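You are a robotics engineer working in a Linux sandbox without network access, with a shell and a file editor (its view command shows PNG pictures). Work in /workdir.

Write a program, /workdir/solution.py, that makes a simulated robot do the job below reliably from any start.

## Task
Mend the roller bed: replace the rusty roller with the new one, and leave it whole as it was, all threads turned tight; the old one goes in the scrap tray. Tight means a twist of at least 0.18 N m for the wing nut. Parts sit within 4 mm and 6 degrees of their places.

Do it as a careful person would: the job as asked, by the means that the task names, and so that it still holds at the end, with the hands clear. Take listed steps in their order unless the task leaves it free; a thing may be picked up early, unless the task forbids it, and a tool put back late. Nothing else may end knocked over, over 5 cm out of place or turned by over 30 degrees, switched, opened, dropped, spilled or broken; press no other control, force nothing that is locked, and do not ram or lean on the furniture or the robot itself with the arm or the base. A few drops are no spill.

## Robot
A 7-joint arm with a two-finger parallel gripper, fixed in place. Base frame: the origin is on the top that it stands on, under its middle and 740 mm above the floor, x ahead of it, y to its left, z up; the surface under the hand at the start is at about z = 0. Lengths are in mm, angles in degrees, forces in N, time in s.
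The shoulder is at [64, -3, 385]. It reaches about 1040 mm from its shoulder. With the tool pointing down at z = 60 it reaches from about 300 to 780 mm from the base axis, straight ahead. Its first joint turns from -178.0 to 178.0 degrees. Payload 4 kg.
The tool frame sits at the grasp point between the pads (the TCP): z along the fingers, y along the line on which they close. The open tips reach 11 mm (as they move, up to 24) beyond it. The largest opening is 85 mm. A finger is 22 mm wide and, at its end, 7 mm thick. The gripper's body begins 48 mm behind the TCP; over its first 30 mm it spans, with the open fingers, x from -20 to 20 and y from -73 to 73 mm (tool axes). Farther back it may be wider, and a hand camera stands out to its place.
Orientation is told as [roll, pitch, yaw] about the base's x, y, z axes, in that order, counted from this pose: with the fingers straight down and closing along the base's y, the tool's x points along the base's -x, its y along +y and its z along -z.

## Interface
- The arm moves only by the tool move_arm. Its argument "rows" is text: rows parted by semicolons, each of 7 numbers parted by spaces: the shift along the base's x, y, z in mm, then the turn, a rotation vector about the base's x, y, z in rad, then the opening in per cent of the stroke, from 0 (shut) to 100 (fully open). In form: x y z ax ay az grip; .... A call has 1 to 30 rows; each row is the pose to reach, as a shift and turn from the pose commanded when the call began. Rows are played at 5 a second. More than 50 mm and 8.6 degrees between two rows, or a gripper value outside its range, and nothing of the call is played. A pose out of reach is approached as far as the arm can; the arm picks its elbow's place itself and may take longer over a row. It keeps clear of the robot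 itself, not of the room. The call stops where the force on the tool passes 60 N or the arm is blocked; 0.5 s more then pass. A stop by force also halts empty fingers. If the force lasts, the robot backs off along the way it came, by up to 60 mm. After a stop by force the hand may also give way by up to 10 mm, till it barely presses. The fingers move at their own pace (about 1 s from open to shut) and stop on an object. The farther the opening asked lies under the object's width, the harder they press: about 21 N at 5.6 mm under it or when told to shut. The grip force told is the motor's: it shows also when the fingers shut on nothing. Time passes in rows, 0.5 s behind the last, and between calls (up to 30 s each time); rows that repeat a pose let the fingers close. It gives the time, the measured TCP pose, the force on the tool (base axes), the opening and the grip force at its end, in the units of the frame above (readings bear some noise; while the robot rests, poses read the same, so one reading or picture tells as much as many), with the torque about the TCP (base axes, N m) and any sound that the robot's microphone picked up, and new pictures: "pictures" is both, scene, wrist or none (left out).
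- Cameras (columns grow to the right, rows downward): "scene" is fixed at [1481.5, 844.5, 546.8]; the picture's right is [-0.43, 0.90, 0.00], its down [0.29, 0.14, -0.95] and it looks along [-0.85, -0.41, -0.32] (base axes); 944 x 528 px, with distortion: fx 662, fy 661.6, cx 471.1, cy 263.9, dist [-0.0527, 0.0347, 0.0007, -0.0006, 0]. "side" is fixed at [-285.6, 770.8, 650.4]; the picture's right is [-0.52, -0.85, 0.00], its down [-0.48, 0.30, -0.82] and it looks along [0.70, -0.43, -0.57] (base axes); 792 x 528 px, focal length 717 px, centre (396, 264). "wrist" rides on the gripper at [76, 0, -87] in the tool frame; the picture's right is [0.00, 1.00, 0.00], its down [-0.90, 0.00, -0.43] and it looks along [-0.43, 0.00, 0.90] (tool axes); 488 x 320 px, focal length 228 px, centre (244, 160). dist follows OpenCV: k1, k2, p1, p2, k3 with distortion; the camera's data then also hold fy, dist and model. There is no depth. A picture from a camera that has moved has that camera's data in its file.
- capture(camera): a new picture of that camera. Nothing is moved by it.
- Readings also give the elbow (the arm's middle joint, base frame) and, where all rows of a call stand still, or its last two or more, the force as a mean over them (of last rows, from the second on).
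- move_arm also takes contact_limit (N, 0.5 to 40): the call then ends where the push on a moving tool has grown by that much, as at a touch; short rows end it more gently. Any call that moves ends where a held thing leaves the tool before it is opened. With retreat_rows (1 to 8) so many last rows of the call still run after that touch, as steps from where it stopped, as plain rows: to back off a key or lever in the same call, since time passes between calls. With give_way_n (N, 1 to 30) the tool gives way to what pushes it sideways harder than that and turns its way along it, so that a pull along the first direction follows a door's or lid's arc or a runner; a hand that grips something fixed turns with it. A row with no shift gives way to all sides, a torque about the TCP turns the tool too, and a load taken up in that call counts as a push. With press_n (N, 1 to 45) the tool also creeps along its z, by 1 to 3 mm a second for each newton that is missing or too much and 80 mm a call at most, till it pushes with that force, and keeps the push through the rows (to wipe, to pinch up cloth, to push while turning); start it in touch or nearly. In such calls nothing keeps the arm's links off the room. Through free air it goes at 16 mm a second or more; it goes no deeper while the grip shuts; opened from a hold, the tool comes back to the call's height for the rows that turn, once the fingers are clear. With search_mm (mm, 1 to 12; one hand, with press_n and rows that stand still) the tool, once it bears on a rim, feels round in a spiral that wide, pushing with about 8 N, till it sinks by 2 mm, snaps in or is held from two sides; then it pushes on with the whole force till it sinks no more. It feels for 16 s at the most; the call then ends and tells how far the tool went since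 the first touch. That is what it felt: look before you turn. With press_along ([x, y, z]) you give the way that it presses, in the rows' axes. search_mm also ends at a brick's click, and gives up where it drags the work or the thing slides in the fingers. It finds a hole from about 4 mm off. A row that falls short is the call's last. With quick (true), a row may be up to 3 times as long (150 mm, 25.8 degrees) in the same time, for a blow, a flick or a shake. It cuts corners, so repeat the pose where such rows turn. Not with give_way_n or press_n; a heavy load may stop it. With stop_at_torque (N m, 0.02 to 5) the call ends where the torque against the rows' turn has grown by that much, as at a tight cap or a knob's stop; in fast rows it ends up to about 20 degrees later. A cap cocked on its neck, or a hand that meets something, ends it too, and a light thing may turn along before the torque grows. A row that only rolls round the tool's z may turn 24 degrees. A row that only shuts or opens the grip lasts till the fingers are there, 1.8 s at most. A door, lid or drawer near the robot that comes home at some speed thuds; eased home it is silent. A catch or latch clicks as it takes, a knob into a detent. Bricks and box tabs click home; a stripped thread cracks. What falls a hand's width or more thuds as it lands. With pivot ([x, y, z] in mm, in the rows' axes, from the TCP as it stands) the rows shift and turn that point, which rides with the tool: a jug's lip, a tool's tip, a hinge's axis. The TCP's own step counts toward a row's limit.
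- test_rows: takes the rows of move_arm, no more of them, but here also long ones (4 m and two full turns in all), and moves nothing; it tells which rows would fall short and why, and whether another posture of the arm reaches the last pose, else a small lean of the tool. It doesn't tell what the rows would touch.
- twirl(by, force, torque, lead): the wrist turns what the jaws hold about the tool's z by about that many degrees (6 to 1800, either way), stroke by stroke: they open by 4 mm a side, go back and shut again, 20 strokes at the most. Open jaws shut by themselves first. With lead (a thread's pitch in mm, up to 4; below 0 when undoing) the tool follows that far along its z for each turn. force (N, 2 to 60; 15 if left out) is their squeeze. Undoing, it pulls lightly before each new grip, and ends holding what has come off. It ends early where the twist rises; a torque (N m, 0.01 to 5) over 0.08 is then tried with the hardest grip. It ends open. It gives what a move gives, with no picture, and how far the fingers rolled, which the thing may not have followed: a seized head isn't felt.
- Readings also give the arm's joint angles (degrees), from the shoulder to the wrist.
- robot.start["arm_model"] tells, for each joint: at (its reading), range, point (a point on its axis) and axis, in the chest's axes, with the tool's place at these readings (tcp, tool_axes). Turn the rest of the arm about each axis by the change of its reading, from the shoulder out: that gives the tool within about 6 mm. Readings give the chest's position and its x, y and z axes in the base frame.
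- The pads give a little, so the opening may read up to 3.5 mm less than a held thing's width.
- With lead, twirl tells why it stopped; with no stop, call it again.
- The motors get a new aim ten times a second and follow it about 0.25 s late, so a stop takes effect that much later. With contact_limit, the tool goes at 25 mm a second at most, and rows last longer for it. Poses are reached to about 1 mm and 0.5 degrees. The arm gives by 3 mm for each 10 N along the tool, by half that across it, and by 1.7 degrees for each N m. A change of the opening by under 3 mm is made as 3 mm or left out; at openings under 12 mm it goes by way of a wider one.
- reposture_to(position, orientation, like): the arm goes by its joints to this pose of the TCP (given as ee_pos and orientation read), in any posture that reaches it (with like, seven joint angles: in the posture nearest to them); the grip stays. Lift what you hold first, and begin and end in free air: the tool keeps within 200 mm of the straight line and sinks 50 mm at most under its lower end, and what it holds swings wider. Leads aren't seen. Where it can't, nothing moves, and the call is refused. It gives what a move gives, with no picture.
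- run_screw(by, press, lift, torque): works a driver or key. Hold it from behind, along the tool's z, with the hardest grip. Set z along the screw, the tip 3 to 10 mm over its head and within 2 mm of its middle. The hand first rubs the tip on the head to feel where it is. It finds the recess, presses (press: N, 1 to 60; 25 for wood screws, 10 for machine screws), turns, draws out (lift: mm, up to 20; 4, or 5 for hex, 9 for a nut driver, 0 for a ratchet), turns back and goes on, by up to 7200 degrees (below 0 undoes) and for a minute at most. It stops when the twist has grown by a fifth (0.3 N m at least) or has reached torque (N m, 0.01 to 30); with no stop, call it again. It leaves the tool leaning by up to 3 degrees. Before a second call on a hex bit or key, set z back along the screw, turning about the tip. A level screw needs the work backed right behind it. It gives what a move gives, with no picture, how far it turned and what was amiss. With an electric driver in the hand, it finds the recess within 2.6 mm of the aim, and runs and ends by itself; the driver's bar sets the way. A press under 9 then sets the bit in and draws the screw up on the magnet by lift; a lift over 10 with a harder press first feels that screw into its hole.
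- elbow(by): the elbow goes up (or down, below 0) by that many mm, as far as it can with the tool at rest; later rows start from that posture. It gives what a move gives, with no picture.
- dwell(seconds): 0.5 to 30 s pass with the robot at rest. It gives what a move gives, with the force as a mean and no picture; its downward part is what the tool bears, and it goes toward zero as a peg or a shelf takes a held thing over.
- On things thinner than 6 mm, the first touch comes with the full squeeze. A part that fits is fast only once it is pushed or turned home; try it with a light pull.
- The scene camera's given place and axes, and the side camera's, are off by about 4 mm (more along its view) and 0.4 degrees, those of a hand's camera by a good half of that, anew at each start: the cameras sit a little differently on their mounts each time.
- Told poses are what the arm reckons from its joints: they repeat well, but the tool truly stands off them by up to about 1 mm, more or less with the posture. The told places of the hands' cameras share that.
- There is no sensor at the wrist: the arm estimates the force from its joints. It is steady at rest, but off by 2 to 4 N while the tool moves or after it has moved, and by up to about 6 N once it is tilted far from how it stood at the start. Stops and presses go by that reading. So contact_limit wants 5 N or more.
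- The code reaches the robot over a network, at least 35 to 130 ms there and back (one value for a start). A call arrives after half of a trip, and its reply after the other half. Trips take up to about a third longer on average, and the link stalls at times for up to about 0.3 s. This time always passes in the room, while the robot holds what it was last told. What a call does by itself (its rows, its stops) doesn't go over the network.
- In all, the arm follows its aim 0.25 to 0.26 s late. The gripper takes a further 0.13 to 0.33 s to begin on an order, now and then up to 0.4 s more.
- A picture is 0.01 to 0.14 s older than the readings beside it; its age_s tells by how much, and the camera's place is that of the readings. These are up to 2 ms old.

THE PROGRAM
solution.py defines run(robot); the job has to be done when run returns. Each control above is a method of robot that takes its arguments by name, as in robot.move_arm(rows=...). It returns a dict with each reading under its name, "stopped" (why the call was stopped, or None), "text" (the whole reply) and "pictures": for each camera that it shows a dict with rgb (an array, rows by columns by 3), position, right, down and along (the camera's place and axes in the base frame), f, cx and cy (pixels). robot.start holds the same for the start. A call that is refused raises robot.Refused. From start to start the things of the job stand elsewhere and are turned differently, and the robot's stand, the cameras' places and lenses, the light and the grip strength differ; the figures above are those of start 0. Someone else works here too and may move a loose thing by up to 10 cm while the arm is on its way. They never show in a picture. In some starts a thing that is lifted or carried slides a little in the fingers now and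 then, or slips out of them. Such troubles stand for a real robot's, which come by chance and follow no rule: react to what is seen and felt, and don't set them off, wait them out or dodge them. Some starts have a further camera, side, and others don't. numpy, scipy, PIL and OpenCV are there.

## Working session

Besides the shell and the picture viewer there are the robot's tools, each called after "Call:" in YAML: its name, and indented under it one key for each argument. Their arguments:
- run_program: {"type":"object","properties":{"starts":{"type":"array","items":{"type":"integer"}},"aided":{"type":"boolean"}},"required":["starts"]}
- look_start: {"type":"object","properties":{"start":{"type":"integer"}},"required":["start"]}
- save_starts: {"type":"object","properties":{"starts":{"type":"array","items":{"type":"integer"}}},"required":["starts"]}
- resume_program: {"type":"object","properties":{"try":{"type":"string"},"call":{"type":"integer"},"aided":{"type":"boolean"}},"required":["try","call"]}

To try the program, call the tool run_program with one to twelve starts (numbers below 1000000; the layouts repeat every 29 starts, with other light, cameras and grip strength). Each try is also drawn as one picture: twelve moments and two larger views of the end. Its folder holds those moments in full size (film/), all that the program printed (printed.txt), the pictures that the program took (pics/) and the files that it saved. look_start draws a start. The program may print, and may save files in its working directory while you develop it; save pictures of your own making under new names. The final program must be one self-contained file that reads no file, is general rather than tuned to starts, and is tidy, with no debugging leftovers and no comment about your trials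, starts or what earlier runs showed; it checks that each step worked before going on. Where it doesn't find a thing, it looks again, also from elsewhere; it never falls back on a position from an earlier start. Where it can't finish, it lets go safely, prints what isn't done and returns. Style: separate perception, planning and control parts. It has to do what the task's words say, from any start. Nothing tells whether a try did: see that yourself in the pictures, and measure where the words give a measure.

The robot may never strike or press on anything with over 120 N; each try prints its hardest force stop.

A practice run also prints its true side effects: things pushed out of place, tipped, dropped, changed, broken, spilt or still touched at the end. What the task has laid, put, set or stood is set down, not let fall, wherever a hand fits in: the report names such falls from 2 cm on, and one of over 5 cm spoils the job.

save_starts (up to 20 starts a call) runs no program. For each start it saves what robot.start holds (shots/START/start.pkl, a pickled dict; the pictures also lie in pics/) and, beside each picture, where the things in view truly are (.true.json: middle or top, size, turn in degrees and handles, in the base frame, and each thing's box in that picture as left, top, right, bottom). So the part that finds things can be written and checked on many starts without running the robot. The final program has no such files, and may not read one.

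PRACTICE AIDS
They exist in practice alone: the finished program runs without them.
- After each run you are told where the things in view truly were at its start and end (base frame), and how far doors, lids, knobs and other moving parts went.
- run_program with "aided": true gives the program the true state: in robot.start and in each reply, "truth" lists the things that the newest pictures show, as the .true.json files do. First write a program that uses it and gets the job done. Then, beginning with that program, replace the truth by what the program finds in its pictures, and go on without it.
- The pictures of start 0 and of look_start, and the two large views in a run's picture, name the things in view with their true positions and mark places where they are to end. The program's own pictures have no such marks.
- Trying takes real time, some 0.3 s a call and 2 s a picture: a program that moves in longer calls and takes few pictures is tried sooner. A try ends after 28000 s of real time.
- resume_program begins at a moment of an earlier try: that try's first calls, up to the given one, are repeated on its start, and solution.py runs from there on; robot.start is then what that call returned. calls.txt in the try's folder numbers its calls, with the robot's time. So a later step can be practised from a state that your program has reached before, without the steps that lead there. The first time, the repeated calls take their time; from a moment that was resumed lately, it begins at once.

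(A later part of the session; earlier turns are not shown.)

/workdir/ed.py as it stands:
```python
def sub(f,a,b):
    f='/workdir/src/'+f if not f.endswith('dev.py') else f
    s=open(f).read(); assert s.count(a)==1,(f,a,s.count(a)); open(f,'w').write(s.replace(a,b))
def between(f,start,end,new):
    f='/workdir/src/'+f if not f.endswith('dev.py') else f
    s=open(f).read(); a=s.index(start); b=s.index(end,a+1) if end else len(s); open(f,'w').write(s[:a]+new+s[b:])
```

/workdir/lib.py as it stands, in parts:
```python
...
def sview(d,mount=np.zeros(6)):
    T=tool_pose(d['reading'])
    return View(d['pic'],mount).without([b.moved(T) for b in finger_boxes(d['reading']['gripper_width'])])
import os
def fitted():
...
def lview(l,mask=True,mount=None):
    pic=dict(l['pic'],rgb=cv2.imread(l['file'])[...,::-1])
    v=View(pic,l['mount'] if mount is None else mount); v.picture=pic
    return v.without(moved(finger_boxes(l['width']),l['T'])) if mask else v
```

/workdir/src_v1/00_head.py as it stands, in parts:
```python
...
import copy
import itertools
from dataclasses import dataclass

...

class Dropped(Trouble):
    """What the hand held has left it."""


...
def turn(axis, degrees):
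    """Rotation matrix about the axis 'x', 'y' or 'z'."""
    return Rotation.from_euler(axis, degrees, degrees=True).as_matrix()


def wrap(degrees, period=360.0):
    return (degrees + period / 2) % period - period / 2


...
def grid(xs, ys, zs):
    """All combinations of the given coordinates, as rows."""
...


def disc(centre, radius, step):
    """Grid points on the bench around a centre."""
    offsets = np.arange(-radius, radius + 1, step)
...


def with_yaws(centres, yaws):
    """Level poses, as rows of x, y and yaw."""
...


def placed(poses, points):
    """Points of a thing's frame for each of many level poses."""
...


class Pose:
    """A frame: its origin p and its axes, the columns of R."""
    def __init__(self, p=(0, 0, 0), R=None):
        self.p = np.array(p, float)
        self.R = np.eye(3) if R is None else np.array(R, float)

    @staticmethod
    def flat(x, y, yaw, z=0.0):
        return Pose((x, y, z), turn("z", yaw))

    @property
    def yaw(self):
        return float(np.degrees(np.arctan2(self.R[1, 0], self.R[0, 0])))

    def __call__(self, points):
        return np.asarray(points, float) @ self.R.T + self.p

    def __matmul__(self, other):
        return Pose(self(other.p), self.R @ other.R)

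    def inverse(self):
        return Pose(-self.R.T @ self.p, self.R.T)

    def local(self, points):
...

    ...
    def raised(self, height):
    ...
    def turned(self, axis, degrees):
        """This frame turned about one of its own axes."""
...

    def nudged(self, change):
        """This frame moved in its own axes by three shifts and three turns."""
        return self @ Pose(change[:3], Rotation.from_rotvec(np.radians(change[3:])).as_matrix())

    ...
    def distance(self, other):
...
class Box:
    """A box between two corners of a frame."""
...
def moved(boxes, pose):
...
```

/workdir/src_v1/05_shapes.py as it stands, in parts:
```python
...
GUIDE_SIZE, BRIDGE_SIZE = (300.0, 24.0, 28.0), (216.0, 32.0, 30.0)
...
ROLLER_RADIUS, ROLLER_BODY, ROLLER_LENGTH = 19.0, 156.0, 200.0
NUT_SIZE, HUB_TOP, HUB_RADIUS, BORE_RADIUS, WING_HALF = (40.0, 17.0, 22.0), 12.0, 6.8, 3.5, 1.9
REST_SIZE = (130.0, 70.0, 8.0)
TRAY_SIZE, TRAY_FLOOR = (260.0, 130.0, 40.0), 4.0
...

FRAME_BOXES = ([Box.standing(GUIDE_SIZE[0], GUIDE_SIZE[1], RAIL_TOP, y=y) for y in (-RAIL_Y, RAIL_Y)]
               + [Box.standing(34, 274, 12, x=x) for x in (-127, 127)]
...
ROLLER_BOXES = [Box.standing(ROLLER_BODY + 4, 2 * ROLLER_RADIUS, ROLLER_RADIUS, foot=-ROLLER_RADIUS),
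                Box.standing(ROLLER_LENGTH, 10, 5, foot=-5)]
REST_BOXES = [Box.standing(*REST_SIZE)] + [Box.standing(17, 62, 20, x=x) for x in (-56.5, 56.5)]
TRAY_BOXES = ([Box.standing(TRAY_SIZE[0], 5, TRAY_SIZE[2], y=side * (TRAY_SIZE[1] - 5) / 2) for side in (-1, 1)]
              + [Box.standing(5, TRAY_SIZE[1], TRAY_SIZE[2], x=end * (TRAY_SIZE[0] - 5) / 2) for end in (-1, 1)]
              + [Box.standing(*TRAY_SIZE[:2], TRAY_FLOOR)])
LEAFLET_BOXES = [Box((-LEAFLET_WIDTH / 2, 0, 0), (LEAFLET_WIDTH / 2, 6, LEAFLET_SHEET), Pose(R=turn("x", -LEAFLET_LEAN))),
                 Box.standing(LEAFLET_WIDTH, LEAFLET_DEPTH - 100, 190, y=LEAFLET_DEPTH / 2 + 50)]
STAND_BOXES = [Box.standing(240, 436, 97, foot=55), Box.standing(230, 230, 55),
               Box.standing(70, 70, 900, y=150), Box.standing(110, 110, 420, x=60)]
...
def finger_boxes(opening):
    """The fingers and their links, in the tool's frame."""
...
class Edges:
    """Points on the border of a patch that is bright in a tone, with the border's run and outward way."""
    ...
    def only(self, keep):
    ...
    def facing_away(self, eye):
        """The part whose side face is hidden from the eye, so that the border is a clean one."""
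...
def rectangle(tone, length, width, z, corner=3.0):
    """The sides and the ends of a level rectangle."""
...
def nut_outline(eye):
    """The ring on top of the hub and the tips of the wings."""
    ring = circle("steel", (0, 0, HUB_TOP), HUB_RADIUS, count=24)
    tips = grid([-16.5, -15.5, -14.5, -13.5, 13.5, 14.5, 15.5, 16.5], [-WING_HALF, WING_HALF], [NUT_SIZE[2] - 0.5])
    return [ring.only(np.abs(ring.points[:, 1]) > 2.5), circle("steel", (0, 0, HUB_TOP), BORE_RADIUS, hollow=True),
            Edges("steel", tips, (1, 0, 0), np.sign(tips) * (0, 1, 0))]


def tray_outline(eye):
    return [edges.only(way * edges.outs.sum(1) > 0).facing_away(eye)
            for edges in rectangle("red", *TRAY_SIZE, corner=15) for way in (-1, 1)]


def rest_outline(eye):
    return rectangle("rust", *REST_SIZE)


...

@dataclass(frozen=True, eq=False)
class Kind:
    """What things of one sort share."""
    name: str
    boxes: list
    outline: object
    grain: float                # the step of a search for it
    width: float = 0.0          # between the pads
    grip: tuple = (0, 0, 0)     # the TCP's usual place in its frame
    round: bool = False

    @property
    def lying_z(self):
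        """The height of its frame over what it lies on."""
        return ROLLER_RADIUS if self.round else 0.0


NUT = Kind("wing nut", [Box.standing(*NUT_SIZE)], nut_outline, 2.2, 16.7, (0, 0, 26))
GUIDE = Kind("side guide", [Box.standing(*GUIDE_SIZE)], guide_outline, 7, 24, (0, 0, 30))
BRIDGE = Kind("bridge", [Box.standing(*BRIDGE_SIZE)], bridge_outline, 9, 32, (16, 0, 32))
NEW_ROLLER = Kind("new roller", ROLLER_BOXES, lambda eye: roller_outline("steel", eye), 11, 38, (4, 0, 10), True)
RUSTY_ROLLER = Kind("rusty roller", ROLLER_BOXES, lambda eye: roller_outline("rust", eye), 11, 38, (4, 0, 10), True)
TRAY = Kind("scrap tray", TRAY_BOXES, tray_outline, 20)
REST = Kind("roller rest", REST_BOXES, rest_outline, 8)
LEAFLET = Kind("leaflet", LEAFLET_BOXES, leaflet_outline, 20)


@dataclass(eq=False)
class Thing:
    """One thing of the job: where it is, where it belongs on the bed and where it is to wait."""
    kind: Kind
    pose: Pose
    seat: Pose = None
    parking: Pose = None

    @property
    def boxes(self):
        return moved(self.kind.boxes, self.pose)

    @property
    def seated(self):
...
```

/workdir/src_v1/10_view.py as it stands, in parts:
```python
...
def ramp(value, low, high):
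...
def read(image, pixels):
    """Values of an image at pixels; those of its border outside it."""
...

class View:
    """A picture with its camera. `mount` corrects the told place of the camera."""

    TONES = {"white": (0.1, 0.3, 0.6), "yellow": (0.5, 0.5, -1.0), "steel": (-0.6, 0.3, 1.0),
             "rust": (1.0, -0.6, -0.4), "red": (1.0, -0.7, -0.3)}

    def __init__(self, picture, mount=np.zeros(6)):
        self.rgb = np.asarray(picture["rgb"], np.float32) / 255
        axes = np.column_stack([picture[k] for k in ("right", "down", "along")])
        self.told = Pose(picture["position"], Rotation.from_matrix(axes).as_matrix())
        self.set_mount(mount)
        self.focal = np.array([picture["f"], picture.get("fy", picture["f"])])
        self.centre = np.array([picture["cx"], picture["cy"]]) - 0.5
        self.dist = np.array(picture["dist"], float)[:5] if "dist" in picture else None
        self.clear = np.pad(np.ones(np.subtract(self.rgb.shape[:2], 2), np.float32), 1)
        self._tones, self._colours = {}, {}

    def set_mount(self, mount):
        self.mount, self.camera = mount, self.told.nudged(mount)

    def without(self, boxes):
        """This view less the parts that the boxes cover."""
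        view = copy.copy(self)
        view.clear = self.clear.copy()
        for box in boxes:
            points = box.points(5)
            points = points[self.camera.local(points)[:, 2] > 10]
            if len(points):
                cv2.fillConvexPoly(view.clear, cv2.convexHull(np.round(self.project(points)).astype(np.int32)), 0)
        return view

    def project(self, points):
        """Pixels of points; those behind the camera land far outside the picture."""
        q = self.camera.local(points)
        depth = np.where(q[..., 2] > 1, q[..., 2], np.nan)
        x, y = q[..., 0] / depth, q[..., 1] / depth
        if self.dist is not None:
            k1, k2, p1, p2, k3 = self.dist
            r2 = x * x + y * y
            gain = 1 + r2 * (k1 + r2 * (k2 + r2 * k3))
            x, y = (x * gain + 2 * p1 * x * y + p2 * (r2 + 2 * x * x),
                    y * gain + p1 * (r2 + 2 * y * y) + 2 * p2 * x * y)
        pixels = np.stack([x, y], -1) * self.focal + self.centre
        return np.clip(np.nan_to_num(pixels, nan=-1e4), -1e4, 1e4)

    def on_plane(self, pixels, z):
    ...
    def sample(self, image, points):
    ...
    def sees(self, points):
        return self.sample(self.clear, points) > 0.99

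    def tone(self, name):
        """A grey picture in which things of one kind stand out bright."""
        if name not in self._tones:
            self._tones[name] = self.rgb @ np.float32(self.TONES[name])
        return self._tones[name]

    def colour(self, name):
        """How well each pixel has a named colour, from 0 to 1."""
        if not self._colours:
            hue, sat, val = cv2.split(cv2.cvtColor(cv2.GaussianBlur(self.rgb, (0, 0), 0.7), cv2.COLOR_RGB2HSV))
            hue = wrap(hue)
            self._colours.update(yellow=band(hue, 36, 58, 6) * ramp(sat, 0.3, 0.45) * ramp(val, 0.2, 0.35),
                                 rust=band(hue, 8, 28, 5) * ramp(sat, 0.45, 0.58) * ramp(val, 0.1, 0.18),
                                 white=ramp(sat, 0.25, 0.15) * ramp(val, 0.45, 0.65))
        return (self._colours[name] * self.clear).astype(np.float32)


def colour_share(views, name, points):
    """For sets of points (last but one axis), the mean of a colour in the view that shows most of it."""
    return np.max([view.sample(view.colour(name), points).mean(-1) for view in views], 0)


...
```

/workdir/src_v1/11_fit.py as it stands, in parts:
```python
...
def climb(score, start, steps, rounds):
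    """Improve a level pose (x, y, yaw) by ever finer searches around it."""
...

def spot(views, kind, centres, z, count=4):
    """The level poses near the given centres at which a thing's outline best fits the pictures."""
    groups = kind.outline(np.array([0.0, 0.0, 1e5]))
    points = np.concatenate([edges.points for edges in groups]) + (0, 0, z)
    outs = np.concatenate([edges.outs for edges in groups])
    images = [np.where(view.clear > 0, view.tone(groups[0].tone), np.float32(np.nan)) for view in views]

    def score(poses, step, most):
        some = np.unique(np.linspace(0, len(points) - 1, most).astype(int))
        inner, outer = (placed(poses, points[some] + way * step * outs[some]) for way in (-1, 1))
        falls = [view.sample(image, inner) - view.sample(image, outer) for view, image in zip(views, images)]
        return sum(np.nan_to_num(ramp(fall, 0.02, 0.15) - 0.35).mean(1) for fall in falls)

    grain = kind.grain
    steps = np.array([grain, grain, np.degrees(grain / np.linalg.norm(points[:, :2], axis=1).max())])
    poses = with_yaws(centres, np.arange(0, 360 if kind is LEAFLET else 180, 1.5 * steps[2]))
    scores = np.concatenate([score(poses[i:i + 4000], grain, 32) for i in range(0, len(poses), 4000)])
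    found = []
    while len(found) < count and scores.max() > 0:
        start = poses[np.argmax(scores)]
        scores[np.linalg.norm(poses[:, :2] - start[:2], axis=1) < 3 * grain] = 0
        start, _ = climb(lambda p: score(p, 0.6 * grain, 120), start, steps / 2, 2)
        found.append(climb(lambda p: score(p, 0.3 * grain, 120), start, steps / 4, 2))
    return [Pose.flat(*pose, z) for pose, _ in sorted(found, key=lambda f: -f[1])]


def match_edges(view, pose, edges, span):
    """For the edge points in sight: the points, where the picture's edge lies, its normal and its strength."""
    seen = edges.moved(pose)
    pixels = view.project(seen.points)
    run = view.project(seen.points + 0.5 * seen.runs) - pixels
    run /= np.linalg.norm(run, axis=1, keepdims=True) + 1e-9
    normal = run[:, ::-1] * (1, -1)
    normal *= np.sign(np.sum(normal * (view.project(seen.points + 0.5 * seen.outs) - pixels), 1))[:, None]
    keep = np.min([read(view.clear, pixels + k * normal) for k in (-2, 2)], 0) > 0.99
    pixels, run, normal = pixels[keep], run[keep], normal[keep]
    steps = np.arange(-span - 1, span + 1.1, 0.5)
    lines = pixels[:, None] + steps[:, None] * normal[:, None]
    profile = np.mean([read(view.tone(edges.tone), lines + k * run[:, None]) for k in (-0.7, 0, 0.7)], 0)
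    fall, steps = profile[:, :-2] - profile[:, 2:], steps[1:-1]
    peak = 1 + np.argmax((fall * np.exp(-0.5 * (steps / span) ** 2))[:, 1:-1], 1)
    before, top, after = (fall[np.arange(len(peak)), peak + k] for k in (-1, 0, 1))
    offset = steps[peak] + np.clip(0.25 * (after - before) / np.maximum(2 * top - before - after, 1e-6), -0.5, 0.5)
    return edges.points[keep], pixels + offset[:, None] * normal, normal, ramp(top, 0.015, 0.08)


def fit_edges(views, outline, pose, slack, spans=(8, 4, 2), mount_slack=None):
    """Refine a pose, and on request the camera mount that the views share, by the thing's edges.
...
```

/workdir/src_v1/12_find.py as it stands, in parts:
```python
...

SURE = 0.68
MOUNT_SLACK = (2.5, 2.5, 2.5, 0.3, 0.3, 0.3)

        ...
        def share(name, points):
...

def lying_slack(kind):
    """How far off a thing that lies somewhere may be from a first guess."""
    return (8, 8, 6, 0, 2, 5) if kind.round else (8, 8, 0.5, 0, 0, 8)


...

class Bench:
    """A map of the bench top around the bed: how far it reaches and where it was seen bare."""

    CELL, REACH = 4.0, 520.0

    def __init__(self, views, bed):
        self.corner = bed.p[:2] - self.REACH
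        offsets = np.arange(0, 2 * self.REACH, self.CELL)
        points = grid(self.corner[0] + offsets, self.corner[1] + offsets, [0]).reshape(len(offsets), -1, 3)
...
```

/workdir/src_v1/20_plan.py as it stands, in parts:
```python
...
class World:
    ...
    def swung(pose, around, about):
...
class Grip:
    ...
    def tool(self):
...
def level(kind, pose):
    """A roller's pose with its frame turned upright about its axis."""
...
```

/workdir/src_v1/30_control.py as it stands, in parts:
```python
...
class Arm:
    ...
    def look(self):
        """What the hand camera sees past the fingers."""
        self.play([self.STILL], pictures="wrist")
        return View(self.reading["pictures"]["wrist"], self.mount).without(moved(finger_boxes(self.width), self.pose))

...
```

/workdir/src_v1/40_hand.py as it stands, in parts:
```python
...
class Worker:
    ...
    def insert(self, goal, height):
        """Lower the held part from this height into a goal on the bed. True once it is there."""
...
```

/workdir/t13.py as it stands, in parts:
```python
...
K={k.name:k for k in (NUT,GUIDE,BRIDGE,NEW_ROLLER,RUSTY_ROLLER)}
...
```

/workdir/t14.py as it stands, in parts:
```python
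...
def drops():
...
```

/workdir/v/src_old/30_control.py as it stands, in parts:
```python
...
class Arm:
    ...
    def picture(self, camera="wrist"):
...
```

View /workdir/v/a.png

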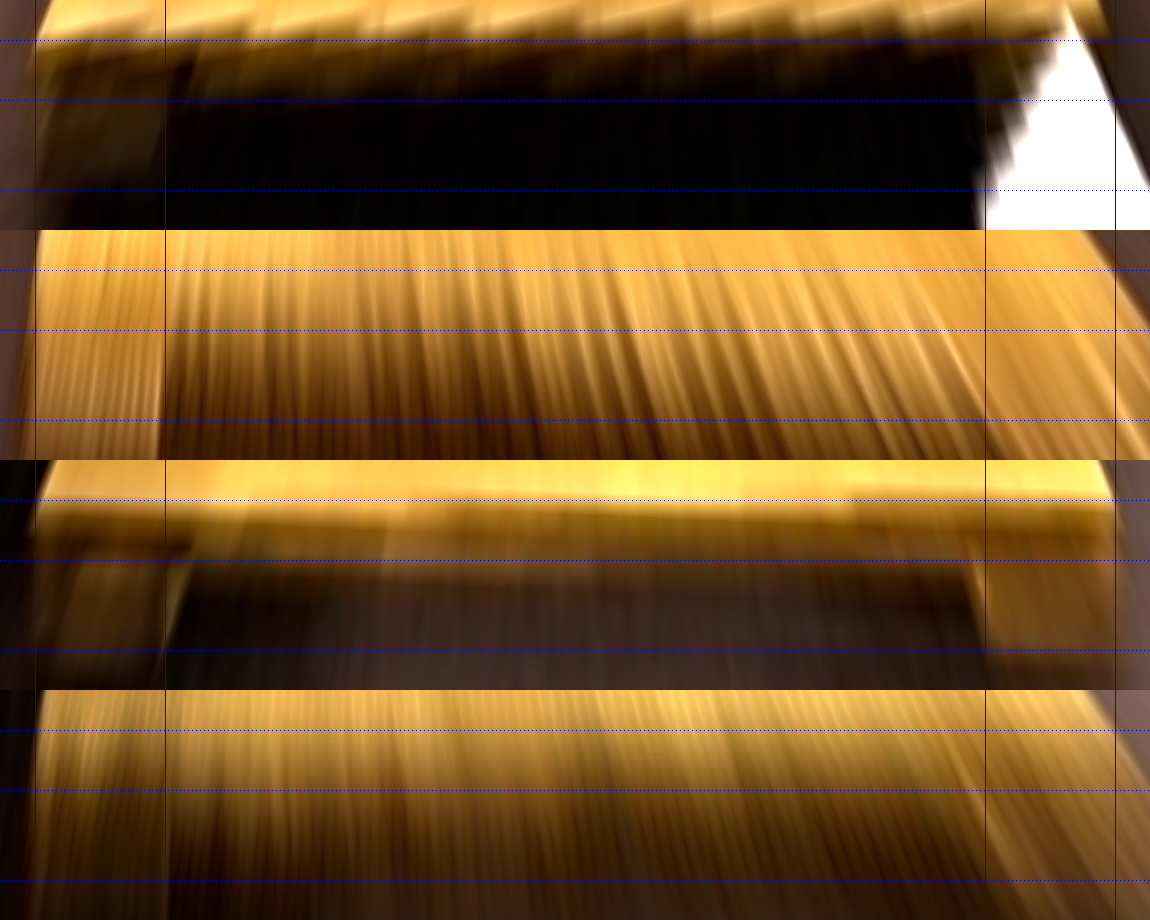

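```bash
cd /workdir && python - <<'E'
from ed import *
# ---- head
sub('00_head.py','''class Dropped(Trouble):
    """What the hand held has left it."""
''','''class Blocked(Trouble):
    """The hand does not get where it should."""


class Dropped(Trouble):
    """What the hand held has left it."""
''')
sub('00_head.py','''    def nudged(self, change):''','''    def swung(self, point, spin):
        """This frame turned about a point by a rotation matrix."""
        return Pose(point + spin @ (self.p - point), spin @ self.R)

    def nudged(self, change):''')
sub('00_head.py','''    def __call__(self, points):''','''    @property
    def tilt(self):
        return float(np.degrees(np.arccos(np.clip(self.R[2, 2], -1, 1))))

    def __call__(self, points):''')
# ---- shapes
sub('05_shapes.py','''NUT_SIZE, HUB_TOP, HUB_RADIUS, BORE_RADIUS, WING_HALF = (40.0, 17.0, 22.0), 12.0, 6.8, 3.5, 1.9
''','''NUT_SIZE, HUB_TOP, HUB_RADIUS, BORE_RADIUS, WING_HALF = (40.0, 17.0, 21.7), 10.8, 6.8, 3.5, 1.9
''')
sub('05_shapes.py','''FRAME_BOXES = (''','''# Seen from the side: the corners (x, z) of the half at x > 0, from the foot up.
GUIDE_PROFILE = [(0, 0), (150, 0), (150, 28), (0, 28)]
BRIDGE_PROFILE = [(0, 18), (82, 18), (82, 0), (108, 0), (108, 30), (0, 30)]
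NUT_PROFILE = [(0, 0), (8.3, 0), (8, 2), (17.5, 6), (20, 12), (20, 17.5), (17.5, 21.7), (13.8, 21.7), (6.5, 11), (0, 11)]

FRAME_BOXES = (''')
sub('05_shapes.py','''    tips = grid([-16.5, -15.5, -14.5, -13.5, 13.5, 14.5, 15.5, 16.5], [-WING_HALF, WING_HALF], [NUT_SIZE[2] - 0.5])''',
'''    tips = grid([-17, -16, -15, -14, 14, 15, 16, 17], [-WING_HALF, WING_HALF], [NUT_SIZE[2]])''')
sub('05_shapes.py','''def tray_outline(eye):''','''def side_outline(tone, profile, y, step):
    """The border of a part's side face, which lies at this y: its flat stretches and its steep ones."""
    rows = []
    for (x0, z0), (x1, z1) in zip(profile, profile[1:]):
        length = np.hypot(x1 - x0, z1 - z0)
        count, dx, dz = int(np.ceil(length / min(step, length / 4 + 1))), (x1 - x0) / length, (z1 - z0) / length
        rows += [[(end * (x0 + dx * s), y, z0 + dz * s), (end * dx, 0, dz), (end * dz, 0, -dx)]
                 for s in (np.arange(count) + 0.5) * length / count for end in (-1, 1)]
    edges = Edges(tone, *np.transpose(rows, (1, 0, 2)))
    steep = np.abs(edges.outs[:, 0]) > 0.7
    return [edges.only(steep), edges.only(~steep)]


def tray_outline(eye):''')
sub('05_shapes.py','''    return rectangle("rust", *REST_SIZE)''','''    return rectangle("brown", *REST_SIZE)''')
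between('05_shapes.py','@dataclass(frozen=True, eq=False)\nclass Kind','@dataclass(eq=False)\nclass Thing','''@dataclass(frozen=True, eq=False)
class Kind:
    """What things of one sort share. A part that lies on its side is a sort of its own."""
    name: str
    boxes: list
    outline: object
    grain: float                # the step of a search for it
    width: float = 0.0          # between the pads
    grip: tuple = (0, 0, 0)     # the TCP's usual place in its frame
    shifts: tuple = (0,)        # how far from there it may be taken, along its x
    round: bool = False
    symmetric: bool = True      # the same when turned half round
    upright: object = None      # if it lies on its side: the Kind that it is when it stands,
    standing: Pose = None       # and the frame of that Kind in its own

    @property
    def lying_z(self):
        """The height of its frame over what it lies on."""
        return ROLLER_RADIUS if self.round else 0.0

    @property
    def reach(self):
        """How far it spreads from its frame."""
        return max(np.linalg.norm(box.points()[:, :2], axis=1).max() for box in self.boxes)


def toppled_bar(kind, tone, profile, width, grip, symmetric):
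    _, thickness, height = 2 * kind.boxes[0].high * (1, 1, 0.5)
    standing = Pose((0, height / 2, thickness / 2), turn("x", 90))
    border = [edges.moved(standing) for edges in side_outline(tone, profile, thickness / 2, 4)]
    return Kind(kind.name, moved(kind.boxes, standing), lambda eye: [edges.facing_away(eye) for edges in border],
                kind.grain, width, grip, (0, 15, -15, 30), False, symmetric, kind, standing)


def toppled_nut(roll):
    """A nut that rests on its hub and one wing. It is taken by the tips of its wings."""
    standing = Pose((-14.7, 0, 8), turn("z", 90) @ turn("y", roll) @ turn("x", 90))
    border = [edges.moved(standing) for edges in side_outline("steel", NUT_PROFILE, 1, 1.5)]
    return Kind(NUT.name, [Box((-14.7, -19.7, 0), (7, 19.7, 16.6))], lambda eye: border,
                NUT.grain, 39.4, (4, 0, 23), (0,), False, False, NUT, standing)


NUT = Kind("wing nut", [Box.standing(*NUT_SIZE)], nut_outline, 2.2, 16.7, (0, 0, 26))
GUIDE = Kind("side guide", [Box.standing(*GUIDE_SIZE)], guide_outline, 7, 24, (0, 0, 30), (0, 25, -25, 50))
BRIDGE = Kind("bridge", [Box.standing(*BRIDGE_SIZE)], bridge_outline, 9, 32, (16, 0, 32), (0, 20, -32, -52))
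NEW_ROLLER, RUSTY_ROLLER = (
    Kind(name, ROLLER_BOXES, functools.partial(roller_outline, tone), 11, 38, (4, 0, 10), (0, 12, 24, 36, 48), True)
    for name, tone in (("new roller", "steel"), ("rusty roller", "rust")))
TRAY = Kind("scrap tray", TRAY_BOXES, tray_outline, 20)
REST = Kind("roller rest", REST_BOXES, rest_outline, 8)
LEAFLET = Kind("leaflet", LEAFLET_BOXES, leaflet_outline, 20, symmetric=False)
TOPPLED = {NUT: [toppled_nut(-17), toppled_nut(17)],
           GUIDE: [toppled_bar(GUIDE, "white", GUIDE_PROFILE, 28, (0, 0, 41), True)],
           BRIDGE: [toppled_bar(BRIDGE, "yellow", BRIDGE_PROFILE, 12, (0, -9, 44), False)]}


''')
sub('00_head.py','import itertools\n','import functools\nimport itertools\n')
sub('05_shapes.py','''def toppled_bar(kind, tone, profile, width, grip, symmetric):
    _, thickness, height = 2 * kind.boxes[0].high * (1, 1, 0.5)
''','''def toppled_bar(kind, tone, profile, width, grip, symmetric):
    """A bar that lies on its side. It is taken by the upper rims of its top and its underside."""
    _, thickness, height = kind.boxes[0].high - kind.boxes[0].low
''')
# ---- view
between('10_view.py','class View:','    def project(self','''class View:
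    """A picture with its camera. `mount` corrects the told place of the camera.

    `cover` holds for each pixel the height up to which known things hide what lies that way.
    """

    TONES = {"white": (0.1, 0.3, 0.6), "yellow": (0.5, 0.5, -1.0), "steel": (-0.6, 0.3, 1.0),
             "brown": (1.0, -0.6, -0.4), "red": (1.0, -0.7, -0.3)}
    OPEN, HIDDEN = -50.0, 5000.0

    def __init__(self, picture, mount=np.zeros(6)):
        self.rgb = np.asarray(picture["rgb"], np.float32) / 255
        axes = np.column_stack([picture[k] for k in ("right", "down", "along")])
        self.told = Pose(picture["position"], Rotation.from_matrix(axes).as_matrix())
        self.set_mount(mount)
        self.focal = np.array([picture["f"], picture.get("fy", picture["f"])])
        self.centre = np.array([picture["cx"], picture["cy"]]) - 0.5
        self.dist = np.array(picture["dist"], float)[:5] if "dist" in picture else None
        inside = np.full(np.subtract(self.rgb.shape[:2], 2), self.OPEN, np.float32)
        self.cover = np.pad(inside, 1, constant_values=self.HIDDEN)
        self._tones, self._colours = {}, {}

    def set_mount(self, mount):
        self.mount, self.camera = mount, self.told.nudged(mount)

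    def behind(self, boxes, wholly=False):
        """This view with boxes in the way, which hide what is not higher than they are, or else all."""
        view = copy.copy(self)
        view.cover = self.cover.copy()
        for points in sorted((box.points(5) for box in boxes), key=lambda points: points[:, 2].max()):
            top = self.HIDDEN if wholly else points[:, 2].max() + 3
            points = points[self.camera.local(points)[:, 2] > 10]
            if len(points):
                cv2.fillConvexPoly(view.cover, cv2.convexHull(np.round(self.project(points)).astype(np.int32)), top)
        view.cover = np.maximum(view.cover, self.cover)
        return view

''')
sub('10_view.py','''        return self.sample(self.clear, points) > 0.99''','''        return self.sample(self.cover, points) < points[..., 2]''')
sub('10_view.py','''            self._tones[name] = self.rgb @ np.float32(self.TONES[name])''','''            self._tones[name] = self.rgb @ np.float32(self.TONES[name]) if name in self.TONES else 0.3 * self.colour(name)''')
sub('10_view.py','''        return (self._colours[name] * self.clear).astype(np.float32)''','''        return self._colours[name].astype(np.float32)''')
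sub('10_view.py','''    return np.max([view.sample(view.colour(name), points).mean(-1) for view in views], 0)''','''    return np.max([(view.sample(view.colour(name), points) * view.sees(points)).mean(-1) for view in views], 0)''')
# ---- fit
between('11_fit.py','def spot(','def match_edges','''def spot(views, kind, centres, rest, count):
    """The poses near the given centres at which a thing's outline best fits the pictures.

    `rest` is the thing's pose over a level frame on the bench.
    """
    groups = [edges.moved(rest) for edges in kind.outline(np.array([0.0, 0.0, 1e5]))]
    points, outs = (np.concatenate(parts) for parts in zip(*[(edges.points, edges.outs) for edges in groups]))

    def score(poses, step, most):
        some = np.unique(np.linspace(0, len(points) - 1, most).astype(int))
        inner, outer = (placed(poses, points[some] + way * step * outs[some]) for way in (-1, 1))
        total = 0.0
        for view in views:
            image, pixels = view.tone(groups[0].tone), view.project(inner)
            fall = read(image, pixels) - view.sample(image, outer)
            total += ((ramp(fall, 0.02, 0.15) - 0.35) * (read(view.cover, pixels) < inner[..., 2])).mean(1)
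        return total

    grain = kind.grain
    steps = np.array([grain, grain, np.degrees(grain / kind.reach)])
    poses = with_yaws(centres, np.arange(0, 180 if kind.symmetric else 360, 1.5 * steps[2]))
    scores = np.concatenate([score(poses[i:i + 4000], grain, 32) for i in range(0, len(poses), 4000)])
    found = []
    while len(found) < count and scores.max() > 0:
        start = poses[np.argmax(scores)]
        scores[np.linalg.norm(poses[:, :2] - start[:2], axis=1) < 3 * grain] = 0
        start, _ = climb(lambda p: score(p, 0.6 * grain, 120), start, steps / 2, 2)
        found.append(climb(lambda p: score(p, 0.3 * grain, 120), start, steps / 4, 2)[0])
    return [Pose.flat(*pose) @ rest for pose in found]


''')
sub('11_fit.py','''    keep = np.min([read(view.clear, pixels + k * normal) for k in (-2, 2)], 0) > 0.99''','''    keep = np.max([read(view.cover, pixels + k * normal) for k in (-2, 2)], 0) < seen.points[:, 2]''')
between('12_find.py','def lying_slack','class Bench:','''@dataclass
class Sighting:
    """How a thing may lie, and how well the pictures bear that out."""
    quality: float
    kind: Kind
    pose: Pose


def lying_slack(kind):
    """How far off a thing that lies somewhere may be from a first guess."""
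    return (8, 8, 6, 0, 2, 5) if kind.round else (8, 8, 0.5, 0, 0, 8)


def sightings(views, kind, centre, radius, rest=Pose(), slack=None, count=4):
    """How a thing may lie within a radius of a point, the likeliest first."""
    guesses = spot(views[:3], kind, disc(centre, radius, 1.25 * kind.grain), rest.raised(kind.lying_z), count)
    fits = [fit_edges(views, kind.outline, guess, slack or lying_slack(kind), (10, 6, 4, 2) if slack else (6, 4, 2))
            for guess in guesses]
    return sorted((Sighting(quality, kind, pose) for pose, quality in fits), key=lambda seen: -seen.quality)


def search(views, kind, centre, radius):
    """The pose of a thing that stands on the bench within a radius of a point, or None."""
    return next((seen.pose for seen in sightings(views, kind, centre, radius) if seen.quality > SURE), None)


def search_fallen(views, kind, centre, radius):
    """The sightings of a part that may lie anyhow: upright or on its side, on the bench or on other things."""
    ways, found = [kind] + TOPPLED.get(kind, []), []
    if kind is NUT:
        rests, slack = [Pose((0, 0, z)) for z in (8, 54, 82, 112)], (8, 8, 5, 0, 0, 8)
    else:
        rests = [Pose((0, 0, z), turn("y", pitch)) for z, pitch in
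                 ((0, 0), (30, 0), (60, 0), (25, -11), (25, 11), (45, -22), (45, 22), (65, -11), (65, 11))]
        slack = (10, 10, 15, 0 if kind.round else 6, 10, 8)
    for stage, handicap in (([(Pose(), None, 4)], 0.0), ([(rest, slack, 2) for rest in rests], 0.08)):
        for way in ways:
            found += [Sighting(seen.quality - handicap - 0.08 * (way is not kind), way, seen.pose)
                      for rest in stage for seen in sightings(views, way, centre, radius, *rest)]
            if any(seen.quality > CLEAR for seen in found):
                return sorted(found, key=lambda seen: -seen.quality)
    return sorted(found, key=lambda seen: -seen.quality)


def recheck(views, kind, pose):
    """The exact pose of a thing that should lie about here, or None if it does not."""
    pose, quality = fit_edges(views, kind.outline, pose, lying_slack(kind))
    return pose if quality > SURE else None


def find_in_hand(view, tool, kind, hold):
    """The pose of a held thing in the tool's frame, where it may have slid from `hold`; None if unclear.

    A nut is too small to show its height or tilt, so only its place and turn are fitted.
    """
    if kind is NUT:
        slack, starts = (3, 0.5, 0, 0, 0, 10), [hold.turned("z", wrap(hold.yaw, 180) + yaw) for yaw in (0, -22, 22)]
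    else:
        slack = (5, 0.5, 3, 0, 4, 0.7)
        starts = [Pose((along, 0, down), turn("y", tilt)) @ hold
                  for tilt, along, down in itertools.product((0, -8, 8, -16, 16), (0, -5, 5, -10, 10), (0, 6))]
    best, most = None, SURE
    for start in starts:
        pose, quality = fit_edges([view], kind.outline, tool @ start, slack)
        if quality > most:
            best, most = tool.inverse() @ pose, quality
        if most > CLEAR:
            break
    return best


''')
sub('12_find.py','SURE = 0.68\n','SURE, CLEAR = 0.68, 0.85     # qualities of a fit: enough to go by, and enough to look no further\n')
sub('30_control.py','.without(moved(finger_boxes(self.width), self.pose))','.behind(moved(finger_boxes(self.width), self.pose), wholly=True)')
E
sed -i "s/v.without(moved(finger_boxes(l\['width'\]),l\['T'\]))/v.behind(moved(finger_boxes(l['width']),l['T']),True)/; s/.without(\[b.moved(T) for b in finger_boxes(d\['reading'\]\['gripper_width'\])\])/.behind(moved(finger_boxes(d['reading']['gripper_width']),T),True)/" lib.py
cat t13.py | head -30; python - <<'E'
import sys; sys.path.insert(0,'/workdir')
from t14 import *
e=next(drops()); print(e.keys(), e['things'][:3], e['true'])
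E
nproc
```

```text
from lib import *
import sys
K={k.name:k for k in (NUT,GUIDE,BRIDGE,NEW_ROLLER,RUSTY_ROLLER)}
def true_of(l,kind,near):
    T=tr(l['truth'],{'bridge':'gauge bridge'}.get(kind.name,kind.name))
    return min(T,key=lambda t:np.linalg.norm(t['centre']-near)) if T else None
if __name__=='__main__':
  for d in sorted(glob.glob('runs/%s*'%sys.argv[1])):
    L=list(looks(os.path.basename(d)).values()); prev=None
    for l in L:
        if not l['held']: prev=None; continue
        k=K[l['held']]; t=true_of(l,k,l['T'].p)
        if t is None: continue
        c=l['T'].local(t['centre'])
        if prev and prev[0]==l['held'] and l['n']-prev[3]<12 and (np.linalg.norm(c-prev[1])>2.2 or (abs(t['tilt']-prev[2])>2 and not k.round)):
            print(os.path.basename(d),l['n'],k.name,'z',l['T'].p[2].round(),(c-prev[1]).round(1),prev[2],t['tilt'])
        prev=(l['held'],c,t['tilt'],l['n'])
dict_keys(['kind', 'last', 'z', 'ns', 'true', 'bed', 'things', 'run', 'L']) [('wing nut', array([ 591., -187.,  112.]), array([[-1., -1.,  0.],
       [ 1., -1.,  0.],
       [ 0.,  0.,  1.]])), ('side guide', array([725., -52.,  54.]), array([[-1., -1.,  0.],
       [ 1., -1.,  0.],
       [ 0.,  0.,  1.]])), ('side guide', array([ 591., -187.,   54.]), array([[-1., -1.,  0.],
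       [ 1., -1.,  0.],
       [ 0.,  0.,  1.]]))] {'name': 'wing nut', 'centre': [745.0, 29.0, 11.0], 'size': [40.0, 17.0, 22.0], 'yaw': 179.0, 'tilt': 0, 'foot_top_z': [0.0, 22.0]}
2
```

```bash
cd /workdir && cat > t16.py <<'E'
from t14 import *
from t13 import K
import sys
KK=dict(K); KK.update({k.name:k for k in (TRAY,REST,LEAFLET)})
def boxes_of(e):
    bed=e['bed']; B=STAND_BOXES+moved(FRAME_BOXES,bed)
    th=[(KK[n],Pose(p,R)) for n,p,R in e['things']]
    tx=[bed.local(p.p)[0] for k,p in th if k is TRAY][0]; s=np.sign(tx)
    for x in (-96,-32,96): B=B+moved(ROLLER_BOXES,bed@Pose.flat(s*x,0,90,47))
    for k,p in th:
        if k.name==e['kind'] and p.distance(e['last'])<1: continue
        B=B+moved(k.boxes,p)
    return B
def err(s,t):
    P=s.pose@s.kind.standing if s.kind.upright else s.pose; k=s.kind.upright or s.kind
    c=P((0,0,0 if k.round else k.boxes[0].high[2]/2))
    return 'q%.2f %s e%s t%.0f'%(s.quality,'SIDE' if s.kind.upright else '',c-t['centre'],level(k,P).tilt)
if __name__=='__main__':
  for e in sorted(drops(),key=lambda e:e['kind']):
    if len(e['L'])<3 or sys.argv[1] not in e['kind']: continue
    k=K[e['kind']]; B=boxes_of(e); V=[lview(l).behind(B) for l in e['L']]; t=e['true']
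    t0=time.time(); F=search_fallen(V[1:2] if k is NUT else V[:1],k,e['last'].p,150); t1=time.time()
    s=err(F[0],t) if F else None
    G=search_fallen(V[1:]+V[:1],k,F[0].pose.p,15 if k is NUT else 45) if F else []
    print(e['kind'][-5:],e['run'][9:],'z',t['centre'][2],'t',t['tilt'],'|',s,'|',err(G[0],t) if G else None,'%.0f %.0f'%(t1-t0,time.time()-t1),flush=True)
E
export OMP_NUM_THREADS=1; (python t16.py nut; python t16.py roller) > v/o1.txt 2>&1 & (python t16.py guide; python t16.py bridge) > v/o2.txt 2>&1; wait; cat v/o1.txt v/o2.txt
```

```text
g nut 10 z 11.0 t 0 | q1.00  e[-0.  1. -0.] t0 | q1.00  e[ 0.  1. -0.] t0 1 0
g nut 11 z 11.0 t 0 | q1.00  e[ 1.  1. -0.] t0 | q1.00  e[ 1.  1. -0.] t0 1 0
g nut 11 z 8.0 t 90 | q0.90 SIDE e[-0.  1. -0.] t90 | q0.90 SIDE e[-0.  0.  0.] t90 3 0
g nut 12 z 131.0 t 0 | q0.64  e[-121.  -72.  -66.] t0 | q0.38 SIDE e[-122.  -79.  -71.] t90 23 1
g nut 13 z 8.0 t 90 | q0.92 SIDE e[0. 0. 0.] t90 | q0.89 SIDE e[0. 0. 0.] t90 3 0
g nut 14 z 11.0 t 0 | q1.00  e[-1. -1. -0.] t0 | q1.00  e[-1. -1. -0.] t0 1 0
g nut 14 z 11.0 t 0 | q1.00  e[-0. -1. -0.] t0 | q1.00  e[-0. -1. -0.] t0 1 0
g nut 15 z 11.0 t 0 | q1.00  e[-1.  1. -0.] t0 | q1.00  e[-1.  0. -0.] t0 1 0
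g nut 16 z 8.0 t 90 | q0.82 SIDE e[-0. -1.  0.] t90 | q0.81 SIDE e[-0. -1.  0.] t90 24 2
g nut 16 z 11.0 t 0 | q0.92  e[-0. -2. -0.] t0 | q0.97  e[-0. -2. -0.] t0 1 0
g nut 5 z 11.0 t 0 | q0.98  e[-1.  0. -0.] t0 | q0.99  e[-1.  0. -0.] t0 1 0
g nut 5 z 11.0 t 0 | q1.00  e[-1. -0. -0.] t0 | q1.00  e[-1.  0. -0.] t0 1 0
oller 10 z 68.0 t 76 | q0.92  e[-0.  3. -6.] t9 | q0.91  e[ 1.  1. -0.] t13 1 2
oller 11 z 60.0 t 27 | q0.78  e[  3.  -7. -42.] t0 | q0.76  e[ 0.  1. -0.] t25 1 2
oller 12 z 19.0 t 37 | q0.99  e[-1.  1. -3.] t0 | q0.93  e[-1.  1. -1.] t0 0 0
oller 14 z 19.0 t 53 | q0.98  e[-1. -1. -2.] t0 | q0.95  e[-1. -2. -0.] t1 0 0
oller 15 z 19.0 t 6 | q0.99  e[-0.  0. -2.] t0 | q1.00  e[-0.  1. -2.] t0 0 0
oller 17 z 66.0 t 96 | q0.92  e[ 1. -1. -3.] t1 | q0.92  e[ 0. -1. -3.] t1 1 2
oller 5 z 19.0 t 8 | q1.00  e[-1. -0. -3.] t0 | q0.99  e[-1. -1. -0.] t1 0 0
oller 10 z 33.0 t 20 | q0.76  e[ -3.   4. -10.] t0 | q0.84  e[-0.  1.  0.] t6 1 2
oller 15 z 37.0 t 126 | q0.93  e[ 0.  0. -8.] t0 | q0.83  e[0. 1. 0.] t11 0 2
oller 17 z 47.0 t 7 | q1.00  e[  2.  -4. -27.] t0 | q0.81  e[ 1. -1. -7.] t1 0 2
guide 10 z 68.0 t 0 | q1.00  e[-29.   8. -54.] t0 | q0.91  e[ 0.  0. -1.] t0 0 3
guide 10 z 52.0 t 15 | q0.91  e[-1.  0. -1.] t15 | q0.91  e[-1.  0. -0.] t15 3 3
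guide 11 z 31.0 t 87 | q0.84 SIDE e[1. 1. 1.] t90 | q0.84 SIDE e[0. 1. 1.] t90 6 5
guide 13 z 68.0 t 0 | q1.00  e[ -8.  32. -54.] t0 | q0.80  e[ 0.  1. -0.] t2 0 4
guide 13 z 14.0 t 0 | q0.93  e[2. 1. 0.] t0 | q1.00  e[1. 1. 0.] t0 0 0
guide 15 z 68.0 t 0 | q1.00  e[ -8. -30. -54.] t0 | q0.88  e[-0.  0. -1.] t2 0 3
guide 17 z 12.0 t 90 | q0.92 SIDE e[ 0. -0.  0.] t90 | q0.92 SIDE e[ 0. -0.  0.] t90 1 0
ridge 10 z 15.0 t 0 | q0.98  e[-1.  1.  0.] t0 | q0.97  e[-0.  1.  0.] t0 0 0
ridge 11 z 80.0 t 1 | q0.92 SIDE e[-11. -16. -64.] t90 | q0.92  e[ 0.  0. -0.] t2 0 2
ridge 12 z 97.0 t 0 | q0.92  e[-0.  1.  0.] t0 | q0.92  e[-0.  0. -1.] t2 1 2
ridge 13 z 59.0 t 25 | q0.81 SIDE e[ -9.  11. -25.] t91 | q0.74 SIDE e[-1.  1. -2.] t90 4 4
ridge 14 z 97.0 t 0 | q0.92  e[-17.  -1. -37.] t16 | q0.92  e[-1. -1. -0.] t1 2 2
ridge 15 z 15.0 t 0 | q0.98  e[-0. -0.  0.] t0 | q0.98  e[-0.  0.  0.] t0 0 0
ridge 16 z 97.0 t 0 | q0.92  e[-1. -1. -0.] t1 | q0.92  e[-1. -1. -0.] t3 2 2
ridge 17 z 80.0 t 1 | q0.92 SIDE e[-27.  -3. -64.] t90 | q0.91  e[ 1. -0. -1.] t1 0 2
ridge 5 z 97.0 t 0 | q0.92  e[-17.  -0. -37.] t16 | q0.92  e[-1. -0. -0.] t0 2 2
```

```bash
cd /workdir && python - <<'E'
from ed import *
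between('05_shapes.py','def toppled_bar','def toppled_nut','''def toppled_bar(kind, tone, profile, width, grip):
    """A bar that lies on its side. It is taken by the upper rims of its top and its underside."""
    _, thickness, height = kind.boxes[0].high - kind.boxes[0].low
    standing = Pose((0, height / 2, thickness / 2), turn("x", 90))
    border = [edges.moved(standing) for edges in side_outline(tone, profile, thickness / 2, 4)]
    arch = border[1].only(np.abs(border[1].points[:, 1]) < height / 2 - 1)
    return Kind(kind.name, moved(kind.boxes, standing), lambda eye: [edges.facing_away(eye) for edges in border] + [arch],
                kind.grain, width, grip, (0, 15, -15, 30), False, not len(arch.points), kind, standing)


''')
sub('05_shapes.py','(0, 0, 41), True)]','(0, 0, 41))]'); sub('05_shapes.py','(0, -9, 44), False)]','(0, -9, 44))]')
between('12_find.py','def search_fallen','def recheck','''def search_fallen(views, kind, centre, radius):
    """The likeliest Sighting, or None, of a part that may lie anyhow: upright or on its side, on the bench or on things."""
    if kind is NUT:
        rests, slack = [Pose((0, 0, z)) for z in (8, 54, 82, 112)], (8, 8, 5, 0, 0, 8)
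    else:
        rests = [Pose((0, 0, z), turn("y", pitch)) for z, pitch in
                 ((0, 0), (30, 0), (60, 0), (25, -11), (25, 11), (45, -22), (45, 22), (65, -11), (65, 11))]
        slack = (10, 10, 15, 0 if kind.round else 6, 10, 8)
    best, most = None, 0.0
    for raised, way in itertools.product((False, True), [kind] + TOPPLED.get(kind, [])):
        for guess in [(rest, slack, 2) for rest in rests] if raised else [()]:
            for seen in sightings(views, way, centre, radius, *guess)[:1]:
                merit = seen.quality - 0.06 * raised - 0.06 * (way is not kind)
                if merit > most:
                    best, most = seen, merit
        if best and best.quality > CLEAR:
            break
    return best


''')
E
sed -i 's/s=err(F\[0\],t) if F else None/s=err(F,t) if F else None/; s/F\[0\].pose.p,15 if k is NUT else 45) if F else \[\]/F.pose.p,20 if k is NUT else 60) if F else None/; s/err(G\[0\],t)/err(G,t)/' t16.py
export OMP_NUM_THREADS=1; (python t16.py guide; python t16.py roller) > v/o1.txt 2>&1 & (python t16.py bridge) > v/o2.txt 2>&1; wait; cat v/o1.txt v/o2.txt | cut -d'|' -f1,3
```

```text
guide 10 z 68.0 t 0 | q0.99  e[ 0.  0. -1.] t1 0 4
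guide 10 z 52.0 t 15 | q0.99  e[-1.  0. -0.] t15 5 4
guide 11 z 31.0 t 87 | q1.00 SIDE e[0. 1. 1.] t90 7 6
guide 13 z 68.0 t 0 | q0.88  e[ 0.  1. -0.] t2 1 4
guide 13 z 14.0 t 0 | q1.00  e[1. 1. 1.] t0 0 1
guide 15 z 68.0 t 0 | q0.95  e[-0.  0. -1.] t2 0 4
guide 17 z 12.0 t 90 | q1.00 SIDE e[ 0. -0.  0.] t90 1 1
oller 10 z 68.0 t 76 | q0.99  e[ 1.  1. -0.] t13 1 2
oller 11 z 60.0 t 27 | q0.84  e[ 0.  1. -0.] t25 1 2
oller 12 z 19.0 t 37 | q0.93  e[-1.  1. -1.] t0 0 0
oller 14 z 19.0 t 53 | q0.97  e[-1. -2. -0.] t1 0 0
oller 15 z 19.0 t 6 | q1.00  e[-0.  1. -2.] t0 0 0
oller 17 z 66.0 t 96 | q1.00  e[ 0. -1. -3.] t1 1 2
oller 5 z 19.0 t 8 | q0.99  e[-1. -1. -0.] t1 0 0
oller 10 z 33.0 t 20 | q0.84  e[-0.  1.  0.] t6 1 2
oller 15 z 37.0 t 126 | q0.91  e[0. 1. 0.] t11 0 2
oller 17 z 47.0 t 7 | q0.82  e[ 1. -1. -7.] t1 0 2
ridge 10 z 15.0 t 0 | q0.97  e[-0.  1.  0.] t0 0 0
ridge 11 z 80.0 t 1 | q1.00  e[ 0.  0. -0.] t2 2 3
ridge 12 z 97.0 t 0 | q1.00  e[-0.  0. -1.] t2 2 2
ridge 13 z 59.0 t 25 | q0.73  e[ 0.  1. -0.] t24 6 6
ridge 14 z 97.0 t 0 | q1.00  e[-1. -1. -0.] t1 2 2
ridge 15 z 15.0 t 0 | q0.98  e[-0.  0.  0.] t0 0 0
ridge 16 z 97.0 t 0 | q1.00  e[-1. -1. -0.] t2 2 3
ridge 17 z 80.0 t 1 | q0.98  e[ 1. -0. -1.] t2 2 3
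ridge 5 z 97.0 t 0 | q1.00  e[-1. -0. -0.] t0 2 2
```

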